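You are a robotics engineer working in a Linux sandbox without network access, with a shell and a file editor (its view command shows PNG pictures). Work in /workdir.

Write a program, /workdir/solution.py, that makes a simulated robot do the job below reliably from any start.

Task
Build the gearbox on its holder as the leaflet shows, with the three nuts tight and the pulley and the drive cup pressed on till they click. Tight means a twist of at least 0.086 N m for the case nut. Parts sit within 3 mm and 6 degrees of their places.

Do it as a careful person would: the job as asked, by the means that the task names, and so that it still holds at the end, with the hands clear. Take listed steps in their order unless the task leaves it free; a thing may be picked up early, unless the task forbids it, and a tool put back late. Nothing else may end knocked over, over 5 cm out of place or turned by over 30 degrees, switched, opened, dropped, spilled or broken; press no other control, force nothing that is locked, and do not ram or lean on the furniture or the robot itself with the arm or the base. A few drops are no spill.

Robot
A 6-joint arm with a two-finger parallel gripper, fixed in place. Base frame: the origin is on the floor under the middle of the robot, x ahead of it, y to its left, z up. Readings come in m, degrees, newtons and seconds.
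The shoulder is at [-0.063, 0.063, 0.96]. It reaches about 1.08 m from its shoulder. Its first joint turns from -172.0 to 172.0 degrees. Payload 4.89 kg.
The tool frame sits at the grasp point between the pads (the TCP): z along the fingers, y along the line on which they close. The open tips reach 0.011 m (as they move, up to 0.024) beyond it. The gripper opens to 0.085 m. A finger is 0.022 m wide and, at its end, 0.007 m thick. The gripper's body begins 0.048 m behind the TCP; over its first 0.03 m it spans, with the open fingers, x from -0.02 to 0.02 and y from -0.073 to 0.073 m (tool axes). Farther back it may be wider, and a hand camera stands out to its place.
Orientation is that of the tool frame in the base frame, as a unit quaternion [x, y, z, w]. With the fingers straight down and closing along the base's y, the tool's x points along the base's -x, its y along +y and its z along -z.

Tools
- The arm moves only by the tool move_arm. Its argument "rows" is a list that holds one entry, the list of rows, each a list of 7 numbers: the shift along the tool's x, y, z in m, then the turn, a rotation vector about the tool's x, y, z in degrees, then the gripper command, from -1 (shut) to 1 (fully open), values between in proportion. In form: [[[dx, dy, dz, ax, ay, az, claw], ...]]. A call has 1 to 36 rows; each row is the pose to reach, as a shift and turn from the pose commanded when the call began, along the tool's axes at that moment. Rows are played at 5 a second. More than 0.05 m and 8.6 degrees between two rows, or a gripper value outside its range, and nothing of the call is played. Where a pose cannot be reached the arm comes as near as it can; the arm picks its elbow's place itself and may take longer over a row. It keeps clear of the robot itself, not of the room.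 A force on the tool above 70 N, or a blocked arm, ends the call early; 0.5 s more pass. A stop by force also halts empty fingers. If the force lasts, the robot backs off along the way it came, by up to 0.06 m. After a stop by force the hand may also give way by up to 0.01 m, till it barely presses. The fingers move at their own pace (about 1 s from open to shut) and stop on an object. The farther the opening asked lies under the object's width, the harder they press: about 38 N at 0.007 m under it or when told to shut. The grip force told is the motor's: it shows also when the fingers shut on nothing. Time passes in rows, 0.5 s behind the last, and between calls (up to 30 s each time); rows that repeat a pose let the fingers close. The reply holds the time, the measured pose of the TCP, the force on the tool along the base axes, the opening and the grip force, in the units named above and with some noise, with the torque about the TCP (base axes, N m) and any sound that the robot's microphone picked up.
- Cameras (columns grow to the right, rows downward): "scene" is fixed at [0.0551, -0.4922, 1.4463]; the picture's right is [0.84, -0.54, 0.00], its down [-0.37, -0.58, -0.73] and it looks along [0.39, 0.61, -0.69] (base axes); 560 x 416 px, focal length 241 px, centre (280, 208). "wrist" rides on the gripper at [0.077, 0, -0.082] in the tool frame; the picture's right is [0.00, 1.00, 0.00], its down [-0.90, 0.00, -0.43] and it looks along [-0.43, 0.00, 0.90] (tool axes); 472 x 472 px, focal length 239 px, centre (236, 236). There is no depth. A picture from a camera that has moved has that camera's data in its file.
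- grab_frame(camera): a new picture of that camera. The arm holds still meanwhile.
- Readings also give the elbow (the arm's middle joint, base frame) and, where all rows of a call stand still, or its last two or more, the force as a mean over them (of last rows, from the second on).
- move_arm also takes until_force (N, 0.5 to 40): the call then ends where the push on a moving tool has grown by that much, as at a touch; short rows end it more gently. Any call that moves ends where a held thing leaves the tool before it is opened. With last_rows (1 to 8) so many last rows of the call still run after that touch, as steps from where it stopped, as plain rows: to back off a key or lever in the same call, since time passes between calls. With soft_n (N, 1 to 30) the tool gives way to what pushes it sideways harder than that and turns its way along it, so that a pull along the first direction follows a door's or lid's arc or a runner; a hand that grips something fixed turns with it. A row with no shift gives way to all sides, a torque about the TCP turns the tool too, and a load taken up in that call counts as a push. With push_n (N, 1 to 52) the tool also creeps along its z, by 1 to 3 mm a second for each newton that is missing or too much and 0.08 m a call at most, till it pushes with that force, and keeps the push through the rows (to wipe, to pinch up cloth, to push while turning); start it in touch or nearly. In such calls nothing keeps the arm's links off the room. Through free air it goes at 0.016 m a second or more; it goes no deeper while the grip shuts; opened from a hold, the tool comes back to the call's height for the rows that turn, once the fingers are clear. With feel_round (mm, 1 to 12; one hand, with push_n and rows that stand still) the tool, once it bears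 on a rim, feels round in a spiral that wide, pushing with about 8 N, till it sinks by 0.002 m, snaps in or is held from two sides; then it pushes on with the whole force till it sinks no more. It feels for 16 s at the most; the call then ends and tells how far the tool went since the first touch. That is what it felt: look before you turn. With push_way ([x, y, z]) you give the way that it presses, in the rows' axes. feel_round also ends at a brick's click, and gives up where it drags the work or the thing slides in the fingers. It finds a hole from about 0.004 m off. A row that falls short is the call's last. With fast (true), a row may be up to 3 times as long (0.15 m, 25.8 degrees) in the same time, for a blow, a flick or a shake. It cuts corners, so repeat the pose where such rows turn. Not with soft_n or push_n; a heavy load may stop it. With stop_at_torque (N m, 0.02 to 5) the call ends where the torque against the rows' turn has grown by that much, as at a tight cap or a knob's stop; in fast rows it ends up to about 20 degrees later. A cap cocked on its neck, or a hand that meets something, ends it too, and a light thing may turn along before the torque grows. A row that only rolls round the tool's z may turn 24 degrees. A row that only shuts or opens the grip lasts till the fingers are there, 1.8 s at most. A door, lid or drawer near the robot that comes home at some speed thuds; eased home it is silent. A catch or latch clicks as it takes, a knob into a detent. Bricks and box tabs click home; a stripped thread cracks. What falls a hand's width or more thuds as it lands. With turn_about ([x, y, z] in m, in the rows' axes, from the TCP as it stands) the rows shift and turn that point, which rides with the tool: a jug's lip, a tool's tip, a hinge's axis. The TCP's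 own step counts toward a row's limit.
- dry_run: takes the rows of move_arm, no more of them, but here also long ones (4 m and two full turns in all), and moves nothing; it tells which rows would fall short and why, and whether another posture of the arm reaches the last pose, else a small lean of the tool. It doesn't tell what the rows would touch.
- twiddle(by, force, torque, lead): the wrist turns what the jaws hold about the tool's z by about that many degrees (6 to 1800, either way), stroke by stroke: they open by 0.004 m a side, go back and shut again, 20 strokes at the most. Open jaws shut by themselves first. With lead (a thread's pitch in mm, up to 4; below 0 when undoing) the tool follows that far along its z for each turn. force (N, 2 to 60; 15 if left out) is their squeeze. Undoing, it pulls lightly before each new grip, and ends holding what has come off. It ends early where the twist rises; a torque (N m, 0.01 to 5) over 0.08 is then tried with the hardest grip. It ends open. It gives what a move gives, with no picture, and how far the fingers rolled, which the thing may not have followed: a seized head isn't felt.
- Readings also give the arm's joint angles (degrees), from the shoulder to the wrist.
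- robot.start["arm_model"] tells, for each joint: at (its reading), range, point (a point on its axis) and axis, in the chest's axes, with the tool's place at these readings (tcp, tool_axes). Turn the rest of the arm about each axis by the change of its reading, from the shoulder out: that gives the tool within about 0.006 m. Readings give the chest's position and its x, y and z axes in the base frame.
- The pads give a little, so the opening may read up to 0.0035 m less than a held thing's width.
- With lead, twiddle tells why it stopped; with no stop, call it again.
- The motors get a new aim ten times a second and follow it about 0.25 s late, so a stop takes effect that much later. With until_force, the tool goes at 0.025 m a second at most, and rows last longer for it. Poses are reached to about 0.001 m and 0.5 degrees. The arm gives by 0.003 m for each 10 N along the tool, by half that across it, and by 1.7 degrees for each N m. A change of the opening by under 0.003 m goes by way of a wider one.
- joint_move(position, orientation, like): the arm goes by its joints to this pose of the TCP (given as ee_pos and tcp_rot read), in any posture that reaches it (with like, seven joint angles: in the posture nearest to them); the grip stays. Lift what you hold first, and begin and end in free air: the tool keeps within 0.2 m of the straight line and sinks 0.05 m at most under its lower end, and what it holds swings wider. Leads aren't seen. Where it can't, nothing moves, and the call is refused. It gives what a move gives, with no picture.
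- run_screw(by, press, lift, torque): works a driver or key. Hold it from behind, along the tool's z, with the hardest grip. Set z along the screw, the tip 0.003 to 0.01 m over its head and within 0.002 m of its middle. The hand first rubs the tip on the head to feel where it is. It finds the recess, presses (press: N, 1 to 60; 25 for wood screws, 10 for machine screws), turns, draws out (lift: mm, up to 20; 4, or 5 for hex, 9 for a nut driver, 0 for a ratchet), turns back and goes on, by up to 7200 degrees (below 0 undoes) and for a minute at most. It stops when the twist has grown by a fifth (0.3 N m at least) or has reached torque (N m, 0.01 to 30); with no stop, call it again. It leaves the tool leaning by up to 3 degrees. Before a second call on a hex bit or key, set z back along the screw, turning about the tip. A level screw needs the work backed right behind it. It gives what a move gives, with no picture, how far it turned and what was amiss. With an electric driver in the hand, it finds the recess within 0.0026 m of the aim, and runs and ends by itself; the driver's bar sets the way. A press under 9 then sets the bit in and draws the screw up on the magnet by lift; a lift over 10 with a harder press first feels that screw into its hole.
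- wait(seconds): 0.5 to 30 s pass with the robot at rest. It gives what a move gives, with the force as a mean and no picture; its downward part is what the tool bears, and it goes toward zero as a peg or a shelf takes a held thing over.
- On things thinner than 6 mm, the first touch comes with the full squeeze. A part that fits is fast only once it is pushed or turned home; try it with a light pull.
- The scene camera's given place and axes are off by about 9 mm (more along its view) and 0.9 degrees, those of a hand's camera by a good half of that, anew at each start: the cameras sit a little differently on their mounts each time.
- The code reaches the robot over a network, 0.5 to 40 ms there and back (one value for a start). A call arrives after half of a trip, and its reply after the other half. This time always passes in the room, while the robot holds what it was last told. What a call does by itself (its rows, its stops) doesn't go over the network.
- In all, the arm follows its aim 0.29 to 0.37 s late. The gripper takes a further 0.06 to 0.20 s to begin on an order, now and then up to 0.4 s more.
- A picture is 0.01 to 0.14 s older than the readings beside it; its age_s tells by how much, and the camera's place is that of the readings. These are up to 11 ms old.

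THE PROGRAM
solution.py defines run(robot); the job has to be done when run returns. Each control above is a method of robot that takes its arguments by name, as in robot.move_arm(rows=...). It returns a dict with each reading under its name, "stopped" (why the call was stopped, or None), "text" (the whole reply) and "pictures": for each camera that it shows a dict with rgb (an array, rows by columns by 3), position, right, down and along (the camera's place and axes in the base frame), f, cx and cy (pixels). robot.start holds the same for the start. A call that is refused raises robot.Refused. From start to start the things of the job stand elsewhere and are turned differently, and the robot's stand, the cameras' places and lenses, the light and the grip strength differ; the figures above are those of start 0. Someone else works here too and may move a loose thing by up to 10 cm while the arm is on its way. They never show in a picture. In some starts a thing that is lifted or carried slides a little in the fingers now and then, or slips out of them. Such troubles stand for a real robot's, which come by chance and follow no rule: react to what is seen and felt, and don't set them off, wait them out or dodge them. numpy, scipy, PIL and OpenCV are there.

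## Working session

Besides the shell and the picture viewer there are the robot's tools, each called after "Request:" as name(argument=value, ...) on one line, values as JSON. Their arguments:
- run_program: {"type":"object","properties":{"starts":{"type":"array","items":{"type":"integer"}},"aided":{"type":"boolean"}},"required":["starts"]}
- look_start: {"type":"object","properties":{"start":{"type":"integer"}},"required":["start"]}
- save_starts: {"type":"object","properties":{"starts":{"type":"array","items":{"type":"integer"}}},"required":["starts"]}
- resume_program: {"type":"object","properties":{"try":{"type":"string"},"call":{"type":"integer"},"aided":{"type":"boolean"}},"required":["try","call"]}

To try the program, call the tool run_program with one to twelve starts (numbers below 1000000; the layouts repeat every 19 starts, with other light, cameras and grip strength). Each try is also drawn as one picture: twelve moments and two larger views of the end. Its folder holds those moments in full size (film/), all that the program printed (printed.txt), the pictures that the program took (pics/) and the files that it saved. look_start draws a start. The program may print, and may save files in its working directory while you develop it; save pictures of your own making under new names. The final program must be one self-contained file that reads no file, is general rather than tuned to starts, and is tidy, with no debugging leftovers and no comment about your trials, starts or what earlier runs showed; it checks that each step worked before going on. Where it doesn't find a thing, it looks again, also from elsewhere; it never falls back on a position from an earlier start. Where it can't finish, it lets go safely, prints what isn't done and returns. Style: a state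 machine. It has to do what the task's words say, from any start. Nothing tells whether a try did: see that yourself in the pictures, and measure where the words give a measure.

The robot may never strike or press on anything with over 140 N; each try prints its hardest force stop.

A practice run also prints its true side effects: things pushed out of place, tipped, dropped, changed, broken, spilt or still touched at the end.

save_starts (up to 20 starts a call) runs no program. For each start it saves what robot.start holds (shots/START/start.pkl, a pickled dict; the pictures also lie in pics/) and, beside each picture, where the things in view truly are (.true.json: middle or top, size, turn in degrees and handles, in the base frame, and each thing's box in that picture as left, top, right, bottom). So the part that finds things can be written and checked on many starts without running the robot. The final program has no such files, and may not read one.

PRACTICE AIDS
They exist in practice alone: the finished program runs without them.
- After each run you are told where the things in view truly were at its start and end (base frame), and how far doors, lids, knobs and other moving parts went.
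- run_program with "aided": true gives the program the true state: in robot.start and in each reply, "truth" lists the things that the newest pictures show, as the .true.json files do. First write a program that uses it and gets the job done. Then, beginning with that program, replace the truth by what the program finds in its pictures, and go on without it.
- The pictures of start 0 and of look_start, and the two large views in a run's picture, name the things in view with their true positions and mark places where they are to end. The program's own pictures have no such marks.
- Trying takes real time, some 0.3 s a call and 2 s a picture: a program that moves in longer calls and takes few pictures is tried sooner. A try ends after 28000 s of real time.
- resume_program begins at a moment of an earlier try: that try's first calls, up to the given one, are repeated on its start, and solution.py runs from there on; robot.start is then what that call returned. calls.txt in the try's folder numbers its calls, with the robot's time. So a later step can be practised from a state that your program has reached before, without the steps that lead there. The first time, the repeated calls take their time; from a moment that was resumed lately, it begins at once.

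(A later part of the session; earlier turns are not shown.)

```bash
cd /workdir && ls -la . src dev runs && cat src/a_geometry.py src/b_parts.py
```

```text
.:
total 60
drwxr-xr-x  8 agent agent  4096 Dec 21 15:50 .
drwxr-xr-x 22 root  root   4096 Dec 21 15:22 ..
drwxr-xr-x  2 agent agent  4096 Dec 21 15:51 dev
drwxr-xr-x  2 agent agent  4096 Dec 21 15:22 pics
drwxr-xr-x  8 agent agent  4096 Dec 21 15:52 runs
drwxr-xr-x 21 agent agent  4096 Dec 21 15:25 shots
-rw-r--r--  1 agent agent 28577 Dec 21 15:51 solution.py
drwxr-xr-x  2 agent agent  4096 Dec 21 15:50 src
drwxr-xr-x  3 agent agent  4096 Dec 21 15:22 start0

dev:
total 52
drwxr-xr-x 2 agent agent 4096 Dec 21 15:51 .
drwxr-xr-x 8 agent agent 4096 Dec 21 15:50 ..
-rw-r--r-- 1 agent agent 1438 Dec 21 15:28 base.py
-rw-r--r-- 1 agent agent 4833 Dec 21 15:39 cal0.py
-rw-r--r-- 1 agent agent  176 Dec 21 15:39 d0.npy
-rw-r--r-- 1 agent agent  176 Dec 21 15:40 d1.npy
-rw-r--r-- 1 agent agent 3950 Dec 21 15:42 dims.py
-rw-r--r-- 1 agent agent  182 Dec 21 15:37 geo.py
-rw-r--r-- 1 agent agent  764 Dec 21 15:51 main1.py
-rw-r--r-- 1 agent agent  697 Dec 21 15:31 mont.py
-rw-r--r-- 1 agent agent 4071 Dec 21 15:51 proto.py
-rw-r--r-- 1 agent agent 2321 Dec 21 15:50 t_fit.py

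runs:
total 32
drwxr-xr-x 8 agent agent 4096 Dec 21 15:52 .
drwxr-xr-x 8 agent agent 4096 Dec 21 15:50 ..
drwxr-xr-x 3 agent agent 4096 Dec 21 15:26 002_start1
drwxr-xr-x 4 agent agent 4096 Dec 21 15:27 003_start0
drwxr-xr-x 4 agent agent 4096 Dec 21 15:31 004_start0
drwxr-xr-x 4 agent agent 4096 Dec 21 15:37 005_start0
drwxr-xr-x 4 agent agent 4096 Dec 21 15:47 006_start0
drwxr-xr-x 4 agent agent 4096 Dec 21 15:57 007_start0

src:
total 36
drwxr-xr-x 2 agent agent 4096 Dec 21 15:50 .
drwxr-xr-x 8 agent agent 4096 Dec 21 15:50 ..
-rw-r--r-- 1 agent agent 7019 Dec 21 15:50 a_geometry.py
-rw-r--r-- 1 agent agent 3120 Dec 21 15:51 b_parts.py
-rw-r--r-- 1 agent agent 7888 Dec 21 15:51 c_vision.py
-rw-r--r-- 1 agent agent 5715 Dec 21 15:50 e_arm.py
"""Builds the gearbox on its holder, in the order of the leaflet.

Lengths are in mm and angles in degrees, except where the robot is called.
A pose is a 4 x 4 matrix. A part's own frame has its origin in the middle of
its foot and z along its axis; for the two cases the origin lies under the
large bearing, with x toward the narrow end.
"""
from dataclasses import dataclass
from functools import lru_cache

import cv2
import numpy as np
from scipy.spatial.transform import Rotation

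# ---------------------------------------------------------------- geometry

UP = np.array([0.0, 0.0, 1.0])


def unit(v):
    return v / np.maximum(np.linalg.norm(v, axis=-1, keepdims=True), 1e-9)


def shift(x=0.0, y=0.0, z=0.0):
    pose = np.eye(4)
    pose[:3, 3] = x, y, z
    return pose


def turn(x=0.0, y=0.0, z=0.0):
    """The pose turned by a rotation vector."""
    pose = np.eye(4)
    pose[:3, :3] = Rotation.from_rotvec([x, y, z], degrees=True).as_matrix()
    return pose


def inverse(pose):
    return np.linalg.inv(pose)


def apply(pose, points):
    return np.asarray(points, float) @ pose[:3, :3].T + pose[:3, 3]


def rotation_vector(pose):
    return Rotation.from_matrix(pose[:3, :3]).as_rotvec(degrees=True)


def angle_between(a, b):
    return float(np.degrees(np.arccos(np.clip(unit(a) @ unit(b), -1, 1))))


def heading(v):
    return float(np.degrees(np.arctan2(v[1], v[0])))


def wrap(angle):
    return (angle + 180) % 360 - 180


def distance_across(a, b):
    """Horizontal distance between two points."""
    return float(np.hypot(a[0] - b[0], a[1] - b[1]))


def tilt_toward(axis):
    """The smallest turn that takes the vertical to this axis."""
    pivot = np.cross(UP, axis)
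    if np.linalg.norm(pivot) < 1e-6:
        pivot = np.array([1.0, 0.0, 0.0])
    return turn(*(unit(pivot) * angle_between(UP, axis)))


def circle(radius, x=0.0, y=0.0):
    sides = int(np.clip(5 * radius, 12, 48))
    angles = np.arange(sides) * 2 * np.pi / sides
    return np.c_[np.cos(angles), np.sin(angles)] * radius / np.cos(np.pi / sides) + [x, y]


def rectangle(x0, x1, y0, y1):
    x0, x1, y0, y1 = *sorted((x0, x1)), *sorted((y0, y1))
    return np.array([[x0, y0], [x1, y0], [x1, y1], [x0, y1]], float)


def mirrored(half):
    """A closed outline from its half at y > 0."""
    half = np.array(half, float)
    return np.vstack([half, half[::-1] * [1, -1]])


def trace(outline, z, step=1.5):
    """Points along a closed outline at height z, and its direction at each."""
    points, tangents = [], []
    for a, b in zip(outline, np.roll(outline, -1, axis=0)):
        count = max(1, round(np.linalg.norm(b - a) / step))
        for share in (np.arange(count) + 0.5) / count:
            points.append([*(a + share * (b - a)), z])
            tangents.append([*unit(b - a), 0.0])
    return np.array(points), np.array(tangents)


class Prism:
    """A convex, anticlockwise outline drawn out from z0 to z1."""

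    def __init__(self, outline, z0, z1):
        self.outline, self.z0, self.z1 = outline, z0, z1
        sides = unit(np.roll(outline, -1, axis=0) - outline)
        walls = np.c_[sides[:, 1], -sides[:, 0], np.zeros(len(sides))]
        self.normals = np.vstack([walls, UP, -UP])
        self.offsets = np.r_[(walls[:, :2] * outline).sum(1), z1, -z0]

    def distance(self, points):
        """How far outside each point lies, at the least; below 0 inside."""
        return (points @ self.normals.T - self.offsets).max(-1)

    def hides(self, points, eye, margin):
        """Whether the prism, grown by margin, lies between each point and the eye."""
        room = self.offsets + margin - points @ self.normals.T
        rate = (eye - points) @ self.normals.T
        rate = np.where(np.abs(rate) < 1e-9, 1e-9, rate)
        reached = room / rate
        enters = np.where(rate < 0, reached, 0.0).max(-1)
        leaves = np.where(rate > 0, reached, 1.0).min(-1)
        return np.maximum(enters, 0) < np.minimum(leaves, 1)

    def contour(self, eye):
        """Points on the upright edges that bound the prism as seen from the eye."""
        facing = self.normals[:-2] @ eye > self.offsets[:-2]
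        corners = self.outline[facing != np.roll(facing, 1)]
        heights = np.arange(self.z0 + 0.75, self.z1 - 0.5, 1.5)
        return np.array([[x, y, z] for x, y in corners for z in heights]).reshape(-1, 3)


class Shape:
    """A body made of prisms, with outlines (rims of holes, seals) on its faces."""

    def __init__(self, prisms, marks=()):
        self.prisms = prisms
        outlines = [(p.outline, z) for p in prisms for z in (p.z0, p.z1)] + list(marks)
        self.outlines = outlines
        self.corners = np.array([[x, y, z] for p in prisms for x, y in p.outline for z in (p.z0, p.z1)])
        self.middle = (self.corners.min(0) + self.corners.max(0)) / 2
        self.radius = float(np.linalg.norm(self.corners - self.middle, axis=1).max())
        self._traced = None

    @property
    def traced(self):
        if self._traced is None:
            parts = [trace(outline, z) for outline, z in self.outlines]
            self._traced = np.vstack([p for p, _ in parts]), np.vstack([t for _, t in parts])
        return self._traced

    def distance(self, points):
        return np.min([p.distance(points) for p in self.prisms], axis=0)

    def hides(self, points, eye, margin=0.0):
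        return np.any([p.hides(points, eye, margin) for p in self.prisms], axis=0)

    def edges(self, eye):
        """The edge points that the eye sees, and the edges' directions."""
        upright = np.vstack([p.contour(eye) for p in self.prisms])
        points = np.vstack([self.traced[0], upright])
        tangents = np.vstack([self.traced[1], np.tile(UP, (len(upright), 1))])
        seen = ~self.hides(points, eye, -0.1)
        return points[seen], tangents[seen]


def turned_shape(tiers, rings=()):
    """A round body from (radius, z0, z1) tiers and (radius, z) rings on its faces."""
    return Shape([Prism(circle(r), z0, z1) for r, z0, z1 in tiers], [(circle(r), z) for r, z in rings])


def box(x0, x1, y0, y1, z0, z1):
    return Prism(rectangle(x0, x1, y0, y1), z0, z1)


def tip_depth(gap):
    """How far the fingertips reach beyond the TCP at this opening."""
    return float(np.sqrt(57.5 ** 2 - (gap / 2 - 5.7) ** 2) - 33.3)


@lru_cache(maxsize=None)
def hand_shape(gap):
    """The hand in the tool frame, at an opening in whole mm."""
    tip, inner = tip_depth(gap), gap / 2
    prisms = [box(-20, 20, -73, 73, -115, tip - 64), Prism(circle(43), -290, -108),
              box(68, 110, -24, 24, -130, -92), box(-60, -30, -22, 22, -138, -94)]
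    for side in (-1, 1):
        prisms += [box(-11, 11, side * inner, side * (inner + 7), tip - 40, tip),
                   box(-8, 8, side * inner, side * (inner + 13), tip - 40, tip - 6),
                   box(-15, 15, side * inner, side * (inner + 22), tip - 50, tip - 40),
                   box(-20, 20, side * inner, side * (inner + 36), tip - 64, tip - 50)]
    return Shape(prisms)


# ---------------------------------------------------------------- the kit

BEARING_SEATS = (0.0, 33.0, 56.0)
STUDS = ((18.2, 20.4), (18.2, -20.4), (82.0, 0.0))
DOWELS = ((-16.3, -9.0), (42.7, 12.0))
CASE_OUTLINE = mirrored([(88.0, 1.6), (86.6, 4.4), (84.0, 6.0), (60.0, 15.0), (20.0, 26.4), (17.4, 26.7),
                         (-4.8, 23.8), (-13.5, 20.2), (-20.2, 13.5), (-23.8, 4.8)])
SCRIBED_OUTLINE = mirrored([(89.8, 2.0), (88.0, 5.4), (84.8, 7.6), (60.3, 16.5), (20.4, 28.1), (17.3, 28.4),
                            (-5.0, 25.4), (-14.3, 21.4), (-21.4, 14.3), (-25.3, 5.0)])
CASE_ON_HOLDER = -25.9
HOLDER_HEIGHT = 8.0
HOLDER_OUTLINE = rectangle(-74, 74, -41, 41)
HOLDER = Shape([Prism(HOLDER_OUTLINE, -HOLDER_HEIGHT, 0)],
               [(circle(3, x, y), 0) for x in (-69, 69) for y in (-36, 36)])


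@dataclass(eq=False)
class Kind:
    name: str
    shape: Shape
    width: float            # between the pads
    grip_z: float           # height of the fingertips over its foot
    grip_x: float = 0.0
    is_round: bool = True


def gear_shape(radius, shaft, height):
    return turned_shape([(shaft, 0, 6.5), (radius, 6.5, 16.5), (shaft, 16.5, height - 1),
                         (shaft - 0.9, height - 1, height)])


def both_faces(radii, height):
    return [(r, z) for r in radii for z in (0, height)]


LOWER_CASE = Kind('lower case', Shape(
    [Prism(CASE_OUTLINE, 0, 9)] + [Prism(circle(2, x, y), 9, 41) for x, y in STUDS],
    [(circle(r, x), 9) for r, x in zip((12.9, 8.9, 8.9), BEARING_SEATS)]
    + [(circle(3.6, x, y), 9) for x, y in DOWELS]), 53.5, 2.0, 18.2, False)
UPPER_CASE = Kind('upper case', Shape(
    [Prism(CASE_OUTLINE, 0, 22)],
    [(circle(r, x), 22) for r, x in zip((12.3, 8.3, 8.3), BEARING_SEATS)]
    + [(circle(2.4, x, y), 22) for x, y in STUDS]), 53.5, 6.0, 18.2, False)
LARGE_BEARING = Kind('large bearing', turned_shape([(12, 0, 6.7)], both_faces((10.5, 7.4, 6.1), 6.7)), 24, 2.8)
SMALL_BEARING = Kind('small bearing', turned_shape([(8, 0, 6.7)], both_faces((4.2,), 6.7)), 16, 2.8)
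DIFFERENTIAL = Kind('differential gear', gear_shape(19.4, 5, 45), 10, 19)
IDLER = Kind('idler gear', gear_shape(13.2, 3.5, 31), 7, 18.5)
TOP_SHAFT = Kind('top shaft', gear_shape(9.4, 3.5, 45), 7, 19)
LARGE_CARRIER = Kind('large carrier', turned_shape(
    [(11.5, 0, 5.5), (14.1, 5.5, 12)], [(10.5, 12), (6.1, 12), (6.1, 0)]), 28.4, 6.5)
SMALL_CARRIER = Kind('small carrier', turned_shape(
    [(7.6, 0, 5.5), (10.1, 5.5, 12)], [(6.5, 12), (4.4, 12), (4.4, 0)]), 20.4, 6.5)
NUT = Kind('case nut', turned_shape([(5.7, 0, 6), (7.8, 6, 15)], both_faces((2.3,), 15)), 15.6, 7.5)
PULLEY = Kind('belt pulley', turned_shape(
    [(12, 0, 1), (10.5, 1, 11.8), (12, 11.8, 12.8)], both_faces((4,), 12.8)), 24, 2.5)
DRIVE_CUP = Kind('drive cup', turned_shape([(8.7, 0, 26)], [(5.5, 0)]), 17.5, 8.0)


@dataclass(eq=False)
class Body:
    """A part, and where it was seen last."""
    kind: Kind
    pose: np.ndarray

    @property
    def middle(self):
        return apply(self.pose, self.kind.shape.middle)

    @property
    def tilt(self):
        return angle_between(self.pose[:3, 2], UP)
```

```bash
cd /workdir && cat src/c_vision.py src/e_arm.py dev/proto.py dev/main1.py
```

```text
# ---------------------------------------------------------------- pictures

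def sample(image, pixels, smooth=cv2.INTER_LINEAR):
    """The image's values at an array of (column, row) places."""
    flat = np.ascontiguousarray(pixels, np.float32).reshape(-1, 2)
    padded = np.vstack([flat, np.zeros((-len(flat) % 512, 2), np.float32)]).reshape(-1, 512, 2)
    values = cv2.remap(image, padded, None, smooth, borderMode=cv2.BORDER_REPLICATE)
    return values.reshape(-1, *image.shape[2:])[:len(flat)].reshape(*pixels.shape[:-1], *image.shape[2:])


class View:
    """A picture with its camera's pose; for the hand camera also the tool's."""

    def __init__(self, picture, mount=np.eye(4), tool=None, gap=85):
        self.rgb = np.asarray(picture['rgb'], np.float32)
        self.focal = picture['f']
        self.centre = np.array([picture['cx'], picture['cy']]) - 0.5
        axes = np.stack([picture['right'], picture['down'], picture['along']], axis=1)
        self.nominal = shift(*np.multiply(picture['position'], 1000))
        self.nominal[:3, :3] = Rotation.from_matrix(axes).as_matrix()
        self.tool, self.hand = tool, hand_shape(round(gap))
        self.remount(mount)
        smooth = cv2.GaussianBlur(self.rgb, (0, 0), 0.6)
        level = 40 + cv2.GaussianBlur(self.rgb.mean(2), (0, 0), 4)[..., None]
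        self.slopes = [cv2.Sobel(smooth, -1, dx, 1 - dx, ksize=3, scale=1 / 8) / level for dx in (1, 0)]

    def remount(self, mount):
        self.camera = self.nominal @ mount
        self.eye = self.camera[:3, 3]

    def project(self, points):
        local = (points - self.eye) @ self.camera[:3, :3]
        return local[..., :2] / np.maximum(local[..., 2:], 1.0) * self.focal + self.centre

    def on_plane(self, pixels, z):
        """Where the rays through these pixels meet a level plane."""
        flat = (np.asarray(pixels, float) - self.centre) / self.focal
        rays = np.concatenate([flat, np.ones_like(flat[..., :1])], -1) @ self.camera[:3, :3].T
        return self.eye + rays * (z - self.eye[2]) / np.minimum(rays[..., 2:], -1e-3)

    def shows(self, points, margin=1.0):
        """Whether each point is in the picture and not behind the hand."""
        pixels = self.project(points)
        inside = np.all((pixels > 3) & (pixels < np.array(self.rgb.shape[1::-1]) - 4), axis=-1)
        inside &= (points - self.eye) @ self.camera[:3, 2] > 20
        if self.tool is not None:
            back = inverse(self.tool)
            inside &= ~self.hand.hides(apply(back, points), apply(back, self.eye), margin)
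        return inside

    def strokes(self, points, tangents):
        """Pixels of edge points, and the pixel steps for a third of a gear tooth along the edges."""
        pixels = self.project(points)
        return pixels, self.project(points + 0.78 * tangents) - pixels

    def edge_strength(self, pixels, strokes, smooth=cv2.INTER_LINEAR):
        """Colour slope across and along such edges, evened out over one tooth."""
        gx, gy = (sum(sample(slope, pixels + k * strokes, smooth) for k in (-1, 0, 1)) / 3 for slope in self.slopes)
        tx, ty = np.split(unit(strokes), 2, axis=-1)
        return np.linalg.norm(gx * ty - gy * tx, axis=-1), np.linalg.norm(gx * tx + gy * ty, axis=-1)

    def support(self, pixels, strokes):
        """From 0 to 1: how clearly the picture has such an edge at each place."""
        across, along = self.edge_strength(pixels, strokes)
        return np.maximum(across - along, 0) / (across + 0.06)

    def visible_edges(self, shape, pose, others=()):
        points, tangents = shape.edges(apply(inverse(pose), self.eye))
        points, tangents = apply(pose, points), tangents @ pose[:3, :3].T
        seen = self.shows(points)
        for other in others:
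            back = inverse(other.pose)
            seen &= ~other.kind.shape.hides(apply(back, points), apply(back, self.eye), -0.2)
        return points[seen], tangents[seen]


def across_strokes(strokes):
    return unit(strokes)[..., ::-1] * [1, -1]


def peak_offsets(profiles, steps):
    """Place and height of each profile's highest peak, nearer ones preferred."""
    peaks = np.zeros(profiles.shape, bool)
    peaks[:, 1:-1] = (profiles[:, 1:-1] >= profiles[:, :-2]) & (profiles[:, 1:-1] > profiles[:, 2:])
    best = np.argmax(profiles * peaks * np.exp(-0.7 * (steps / steps[-1]) ** 2), axis=1).clip(1, len(steps) - 2)
    rows = np.arange(len(profiles))
    before, at, after = (profiles[rows, best + k] for k in (-1, 0, 1))
    finer = 0.5 * (before - after) / np.minimum(before - 2 * at + after, -1e-9)
    return steps[best] + finer.clip(-1, 1) * (steps[1] - steps[0]), at * peaks[rows, best]


def edge_score(shape, pose, views, others=()):
    """Mean support that the pictures give to the shape's edges at this pose."""
    supports = [view.support(*view.strokes(*edges)) for view in views
                for edges in [view.visible_edges(shape, pose, others)] if len(edges[0])]
    return float(np.concatenate(supports).mean()) if sum(map(len, supports)) > 15 else 0.0


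def search_shifts(shape, pose, views, shifts, others=()):
    """The best of the poses that these shifts give, and its score."""
    total, count = np.zeros(len(shifts)), 0
    for view in views:
        points, tangents = view.visible_edges(shape, pose, others)
        every = max(1, len(points) // 120)
        points, tangents = points[::every], tangents[::every]
        if len(points):
            strokes = view.strokes(points, tangents)[1]
            total += view.support(view.project(points + shifts[:, None]), strokes).sum(1)
            count += len(points)
    best = int(total.argmax())
    return shift(*shifts[best]) @ pose, total[best] / max(count, 15)


def level_shifts(reach, step):
    line = np.arange(-np.floor(reach / step), np.floor(reach / step) + 1) * step
    return np.array([[x, y, 0.0] for x in line for y in line if np.hypot(x, y) <= reach])


def fit_pose(shape, pose, views, spread, others=(), axes=np.eye(3), reaches=(2.5, 2.0, 1.5, 1.5)):
    """Draws the shape's edges onto those in the pictures.

    spread gives how far the given pose may be off: three shifts and three
    turns about the shape's middle, along the given axes.
    """
    stiffness = np.diag(1 / np.square(np.r_[spread[:3], np.radians(spread[3:])]))
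    moved = np.zeros(6)
    for reach in reaches:
        steps = np.arange(-reach, reach + 0.01, 0.25)
        middle = apply(pose, shape.middle)
        rows, offsets, weights = [np.zeros((0, 6))], [np.zeros(0)], [np.zeros(0)]
        for view in views:
            points, tangents = view.visible_edges(shape, pose, others)
            if len(points) == 0:
                continue
            pixels, strokes = view.strokes(points, tangents)
            normals = across_strokes(strokes)
            across, along = view.edge_strength(pixels[:, None] + steps[:, None] * normals[:, None],
                                               strokes[:, None], cv2.INTER_CUBIC)
            offset, height = peak_offsets(across, steps)
            rates = np.stack([((view.project(points + 0.1 * a) - pixels) * normals).sum(1) / 0.1 for a in axes.T], 1)
            rows.append(np.c_[rates, np.cross((points - middle) @ axes, rates)])
            offsets.append(offset)
            weights.append(np.maximum(height - along.mean(1), 0) / (height + 0.05))
        rows, offsets, weights = np.vstack(rows), np.concatenate(offsets), np.concatenate(weights)
        step = np.zeros(6)
        for width in (reach, reach / 2, 0.5, 0.5):
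            weighted = rows.T * weights / (1 + ((rows @ step - offsets) / width) ** 2)
            step = np.linalg.solve(weighted @ rows + stiffness, weighted @ offsets - stiffness @ moved)
        moved += step
        pose = shift(*(middle + axes @ step[:3])) @ turn(*np.degrees(axes @ step[3:])) @ shift(*-middle) @ pose
    return pose


# ---------------------------------------------------------------- the arm

TOOL_DOWN = turn(y=180)


class Slipped(Exception):
    """The held part has left the fingers."""


class Arm:
    """Moves the tool to absolute poses and keeps the latest readings."""

    def __init__(self, robot):
        self.robot = robot
        self.reading = robot.start
        self.aim = self.pose
        self.gap = 85.0
        model = robot.start['arm_model']
        points, axes = 1000 * np.array(model['point']), np.array(model['axis'])
        self.base = points[0] + 1000 * np.array(robot.start['chest position'])
        in_plane = lambda v: np.linalg.norm(v - (v @ axes[1]) * axes[1])
        tcp, tool_z = 1000 * np.array(model['tcp']), np.array(model['tool_axes'])[2]
        self.hand_length = float((tcp - points[5]) @ tool_z)
        wrist = tcp - self.hand_length * tool_z
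        self.sideways = float((wrist - points[0]) @ axes[1])
        self.wrist_link = in_plane(wrist - points[4])
        self.full_reach = in_plane(points[3] - points[1]) + in_plane(points[4] - points[3])

    @property
    def pose(self):
        pose = shift(*np.multiply(self.reading['ee_pos'], 1000))
        pose[:3, :3] = Rotation.from_quat(self.reading['tcp_rot']).as_matrix()
        return pose

    @property
    def width(self):
        return 1000 * self.reading['gripper_width']

    @property
    def force(self):
        return np.array(self.reading['force'])

    def facing(self, point):
        """Heading of the arm's plane when the wrist is over this point."""
        reach = max(distance_across(point, self.base), self.sideways + 1)
        return heading(point - self.base) - float(np.degrees(np.arcsin(self.sideways / reach)))

    def describe(self, pose):
        """A pose as (radius, bearing, z, lean x, lean y, spin), the last three in the arm's plane."""
        point = pose[:3, 3]
        local = turn(z=-self.facing(point)) @ pose @ TOOL_DOWN
        lean = tilt_toward(local[:3, 2])
        spin = heading((inverse(lean) @ local)[:3, 0])
        return np.r_[distance_across(point, self.base), heading(point - self.base), point[2],
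                     rotation_vector(lean)[:2], spin]

    def compose(self, radius, bearing, z, lean_x, lean_y, spin):
        point = np.r_[self.base[:2] + radius * turn(z=bearing)[:2, 0], z]
        return shift(*point) @ turn(z=self.facing(point)) @ turn(lean_x, lean_y) @ turn(z=spin) @ TOOL_DOWN

    def reaches(self, pose, spare=6.0):
        wrist = pose[:3, 3] - self.hand_length * pose[:3, 2]
        across = turn(z=self.facing(wrist))[:3, 1]
        link = unit(np.cross(pose[:3, 2], across))
        stretch = np.linalg.norm(wrist - self.wrist_link * link - self.sideways * across - self.base)
        roll = angle_between(-pose[:3, 0], link)
        return 190 < stretch < self.full_reach - spare and roll < 168

    def take(self, reading):
        """Notes a reply; after a stop or a shortfall the arm's aim is where it is."""
        self.reading = reading
        off = inverse(self.aim) @ self.pose
        if reading['stopped'] or np.linalg.norm(off[:3, 3]) > 2.5 or np.linalg.norm(rotation_vector(off)) > 1.5:
            self.aim = self.pose
        return reading

    def play(self, poses, **options):
        """Plays one row for each pose; true if the call ran to its end."""
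        while poses:
            back = inverse(self.aim)
            rows = []
            for pose in poses[:36]:
                step = back @ pose
                vector = rotation_vector(step)
                if rows and np.linalg.norm(vector) > 160:
                    break
                rows.append([*map(float, step[:3, 3] / 1000), *map(float, vector), self.gap / 42.5 - 1])
            self.aim, poses = poses[len(rows) - 1], poses[len(rows):]
            if self.take(self.robot.move_arm(rows=[rows], **options))['stopped']:
                return False
        return True

    @staticmethod
    def divide(path, pace):
        """Poses along path(0..1), close enough to each other to be rows."""
        probes = [path(share) for share in np.linspace(0, 1, 9)]
        steps = [inverse(a) @ b for a, b in zip(probes, probes[1:])]
        count = 8 * max(max(np.linalg.norm(s[:3, 3]) / pace, np.linalg.norm(rotation_vector(s)) / 7.5) for s in steps)
        count = max(1, int(np.ceil(count - 0.01)))
        return [path(k / count) for k in range(1, count + 1)]

    def line(self, start, end, pace=40.0):
        move, vector = end[:3, 3] - start[:3, 3], rotation_vector(inverse(start) @ end)
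        return self.divide(lambda share: shift(*(share * move)) @ start @ turn(*(share * vector)), pace)

    def arc(self, start, end):
        """Rows round the robot's base, with the wrist kept within its range."""
        a, b = self.describe(start), self.describe(end)
        return self.divide(lambda share: self.compose(*(a + share * (b - a))), 42.0)

    def move(self, *poses, pace=40.0, **options):
        """Goes through the poses in straight lines."""
        stops = [self.aim, *poses]
        return self.play([p for a, b in zip(stops, stops[1:]) for p in self.line(a, b, pace)], **options)

    def settle(self, pose, within=0.3):
        """Trims the aim till the tool is measured on the pose's vertical."""
        for _ in range(6):
            error = pose[:3, 3] - self.pose[:3, 3]
            if np.hypot(*error[:2]) < within and abs(error[2]) < 2 * within:
                break
            self.play([shift(*(0.7 * error)) @ self.aim])

    def grip(self, gap):
        self.gap = float(np.clip(gap, 0, 85))
        self.play([self.aim] * 2)

    def wait(self, seconds=0.5):
        self.reading = self.robot.wait(seconds=seconds)


import pickle
MOUNT=shift(-2.77,-2.29,-8.30)@turn(*np.degrees([-4.79e-3,3.27e-3,-2.45e-3]))
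HOLDER_POSE=shift(582.2,309.5,750)@turn(z=-89.95)
CASE=HOLDER_POSE@shift(CASE_ON_HOLDER)
def say(*a): print(*[np.round(x,2) if isinstance(x,(np.ndarray,float)) else x for x in a])
class Proto:
    def __init__(s,robot):
        s.robot=robot; s.arm=Arm(robot); s.log=[]; s.arm.gap=round(s.arm.width)
    def look(s,tag=''):
        o=s.robot.grab_frame(camera='wrist'); s.truth=o.get('truth')
        s.log.append(dict(tag=tag,pic=o['pictures']['wrist'],tool=s.arm.pose,gap=s.arm.width,truth=s.truth))
        return View(o['pictures']['wrist'],MOUNT,s.arm.pose,s.arm.width)
    def report(s,tag):
        r=s.arm.reading; say('   ',tag,'t',r['time'],s.arm.pose[:3,3],'F',r['force'],'T',r['ft_torque'],'w',s.arm.width,'gf',r['grasp_force'],'|',r['stopped'],'|',[l for l in r['text'].split('\n')[7:] if not l.startswith(('chest','elbow','joint','stopped'))])
    def travel(s,pose,z=850):
        a=s.arm; up=a.aim.copy(); up[2,3]=max(z,up[2,3]); over=pose.copy(); over[2,3]=max(z,pose[2,3])
        a.play(a.line(a.aim,up)+a.arc(up,over)+a.line(over,pose))
    def pick(s,kind,pose,yaw):
        a=s.arm; tip=tip_depth(kind.width)
        def grasp(pose):
            g=apply(pose,[kind.grip_x,0,kind.grip_z+tip])
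            return shift(*g)@turn(z=yaw if kind.is_round else heading(pose[:3,0])+yaw)@TOOL_DOWN
        a.gap=min(85,kind.width+14)
        G=grasp(pose); h=kind.shape.corners[:,2].max()-kind.grip_z+8
        V=[]
        top=G@shift(-60,0,-max(h,45)); 
        if not a.reaches(top): top=G@shift(0,0,-max(h,45)-30)
        s.travel(top); V.append(s.look(kind.name+' top'))
        a.move(G@shift(0,0,-max(h,45)),G@shift(0,0,-h)); V.append(s.look(kind.name+' pre'))
        pose,sc=search_shifts(kind.shape,pose,V,level_shifts(4,.6))
        pose=fit_pose(kind.shape,pose,V,[5,5,.3,.1,.1,.1] if kind.is_round else [5,5,2,3,3,3])
        say(kind.name,'at',pose[:3,3],edge_score(kind.shape,pose,V))
        G=grasp(pose); a.move(G@shift(0,0,-h),G,pace=15); a.settle(G,.4)
        a.grip(0); s.report('gripped')
        s.held=inverse(a.pose)@pose; s.kind=kind
        if not kind.is_round:
            s.held=inverse(G)@pose
        s.held[1,3]=0
        a.move(G@shift(0,0,-10),pace=5)
    def inhand(s):
        v=s.look(s.kind.name+' held'); T=s.arm.pose
        for spread in ([2,.3,2,.5,3,.5 if s.kind.is_round else 3],[2,.3,.2,.3,.3,.3 if s.kind.is_round else 3]):
            p=fit_pose(s.kind.shape,T@s.held,[v],spread,axes=T[:3,:3]); h=inverse(T)@p
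            say('    in hand',s.held[:3,3],'->',h[:3,3],rotation_vector(h@inverse(s.held)),edge_score(s.kind.shape,p,[v]))
        s.held=h; s.log[-1]['held']=h
    def tool_for(s,seat,yaw):
        if not s.kind.is_round: return seat@inverse(s.held)
        T=shift(*seat[:3,3])@turn(z=heading(CASE[:3,0])+yaw)@TOOL_DOWN
        return T@shift(*-s.held[:3,3])
    def insert(s,seat,yaw,entry,force=5):
        a=s.arm
        s.travel(shift(z=entry+12)@s.tool_for(seat,yaw),880); s.inhand()
        T=s.tool_for(seat,yaw)
        a.move(shift(z=entry+1.5)@T,pace=6); a.settle(shift(z=entry+1.5)@T); say('    error',a.pose[:3,3]-T[:3,3])
        a.move(shift(z=-4)@T,pace=1.5,until_force=force); s.report('down'); say('    error',a.pose[:3,3]-T[:3,3])
        if a.pose[2,3]-T[2,3]>entry-1.2:
            a.play([a.aim]*3,push_n=10,feel_round=2.5); s.report('feel'); say('    error',a.pose[:3,3]-T[:3,3])
        return T
    def release(s,seat,extra=5):
        a=s.arm; a.grip(s.kind.width+extra); s.report('open')
        a.move(shift(z=5)@a.aim,pace=3); a.move(shift(z=45)@a.aim,shift(z=45)@a.aim@shift(-40))
        v=s.look(s.kind.name+' placed')
        p=fit_pose(s.kind.shape,seat,[v],[2,2,2,2,2,2]); say('    placed',(inverse(seat)@p)[:3,3],rotation_vector(inverse(seat)@p),edge_score(s.kind.shape,p,[v]),[(t['centre'],t['tilt']) for t in s.truth or [] if distance_across(np.multiply(t['centre'],1000),apply(seat,s.kind.shape.middle))<6])
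    def save(s): pickle.dump(s.log,open('log.pkl','wb'))
def run(robot):
    s=Proto(robot)
    try:
        s.pick(LOWER_CASE,shift(518.7,579.2,742)@turn(z=-7.1),0); s.insert(CASE,0,9); s.release(CASE)
        for kind,p,u in [(LARGE_BEARING,(418.6,306.4,740),0),(SMALL_BEARING,(586,497.8,742),33),(SMALL_BEARING,(665,289,742),56)]:
            s.pick(kind,shift(*p),20); seat=CASE@shift(u,0,6); s.insert(seat,0,3); s.release(seat)
        for kind,p,u in [(IDLER,(611,199,742),33),(TOP_SHAFT,(700,329,742),56),(DIFFERENTIAL,(726.5,532,742),0)]:
            s.pick(kind,shift(*p),20); seat=CASE@shift(u,0,6.3); s.insert(seat,0,6.5); s.release(seat)
        s.pick(UPPER_CASE,shift(483.3,68.7,742.5)@turn(z=156.8)@turn(y=2),180); seat=CASE@shift(0,0,9); s.insert(seat,0,43); s.release(seat)
    finally:
        s.save()
```

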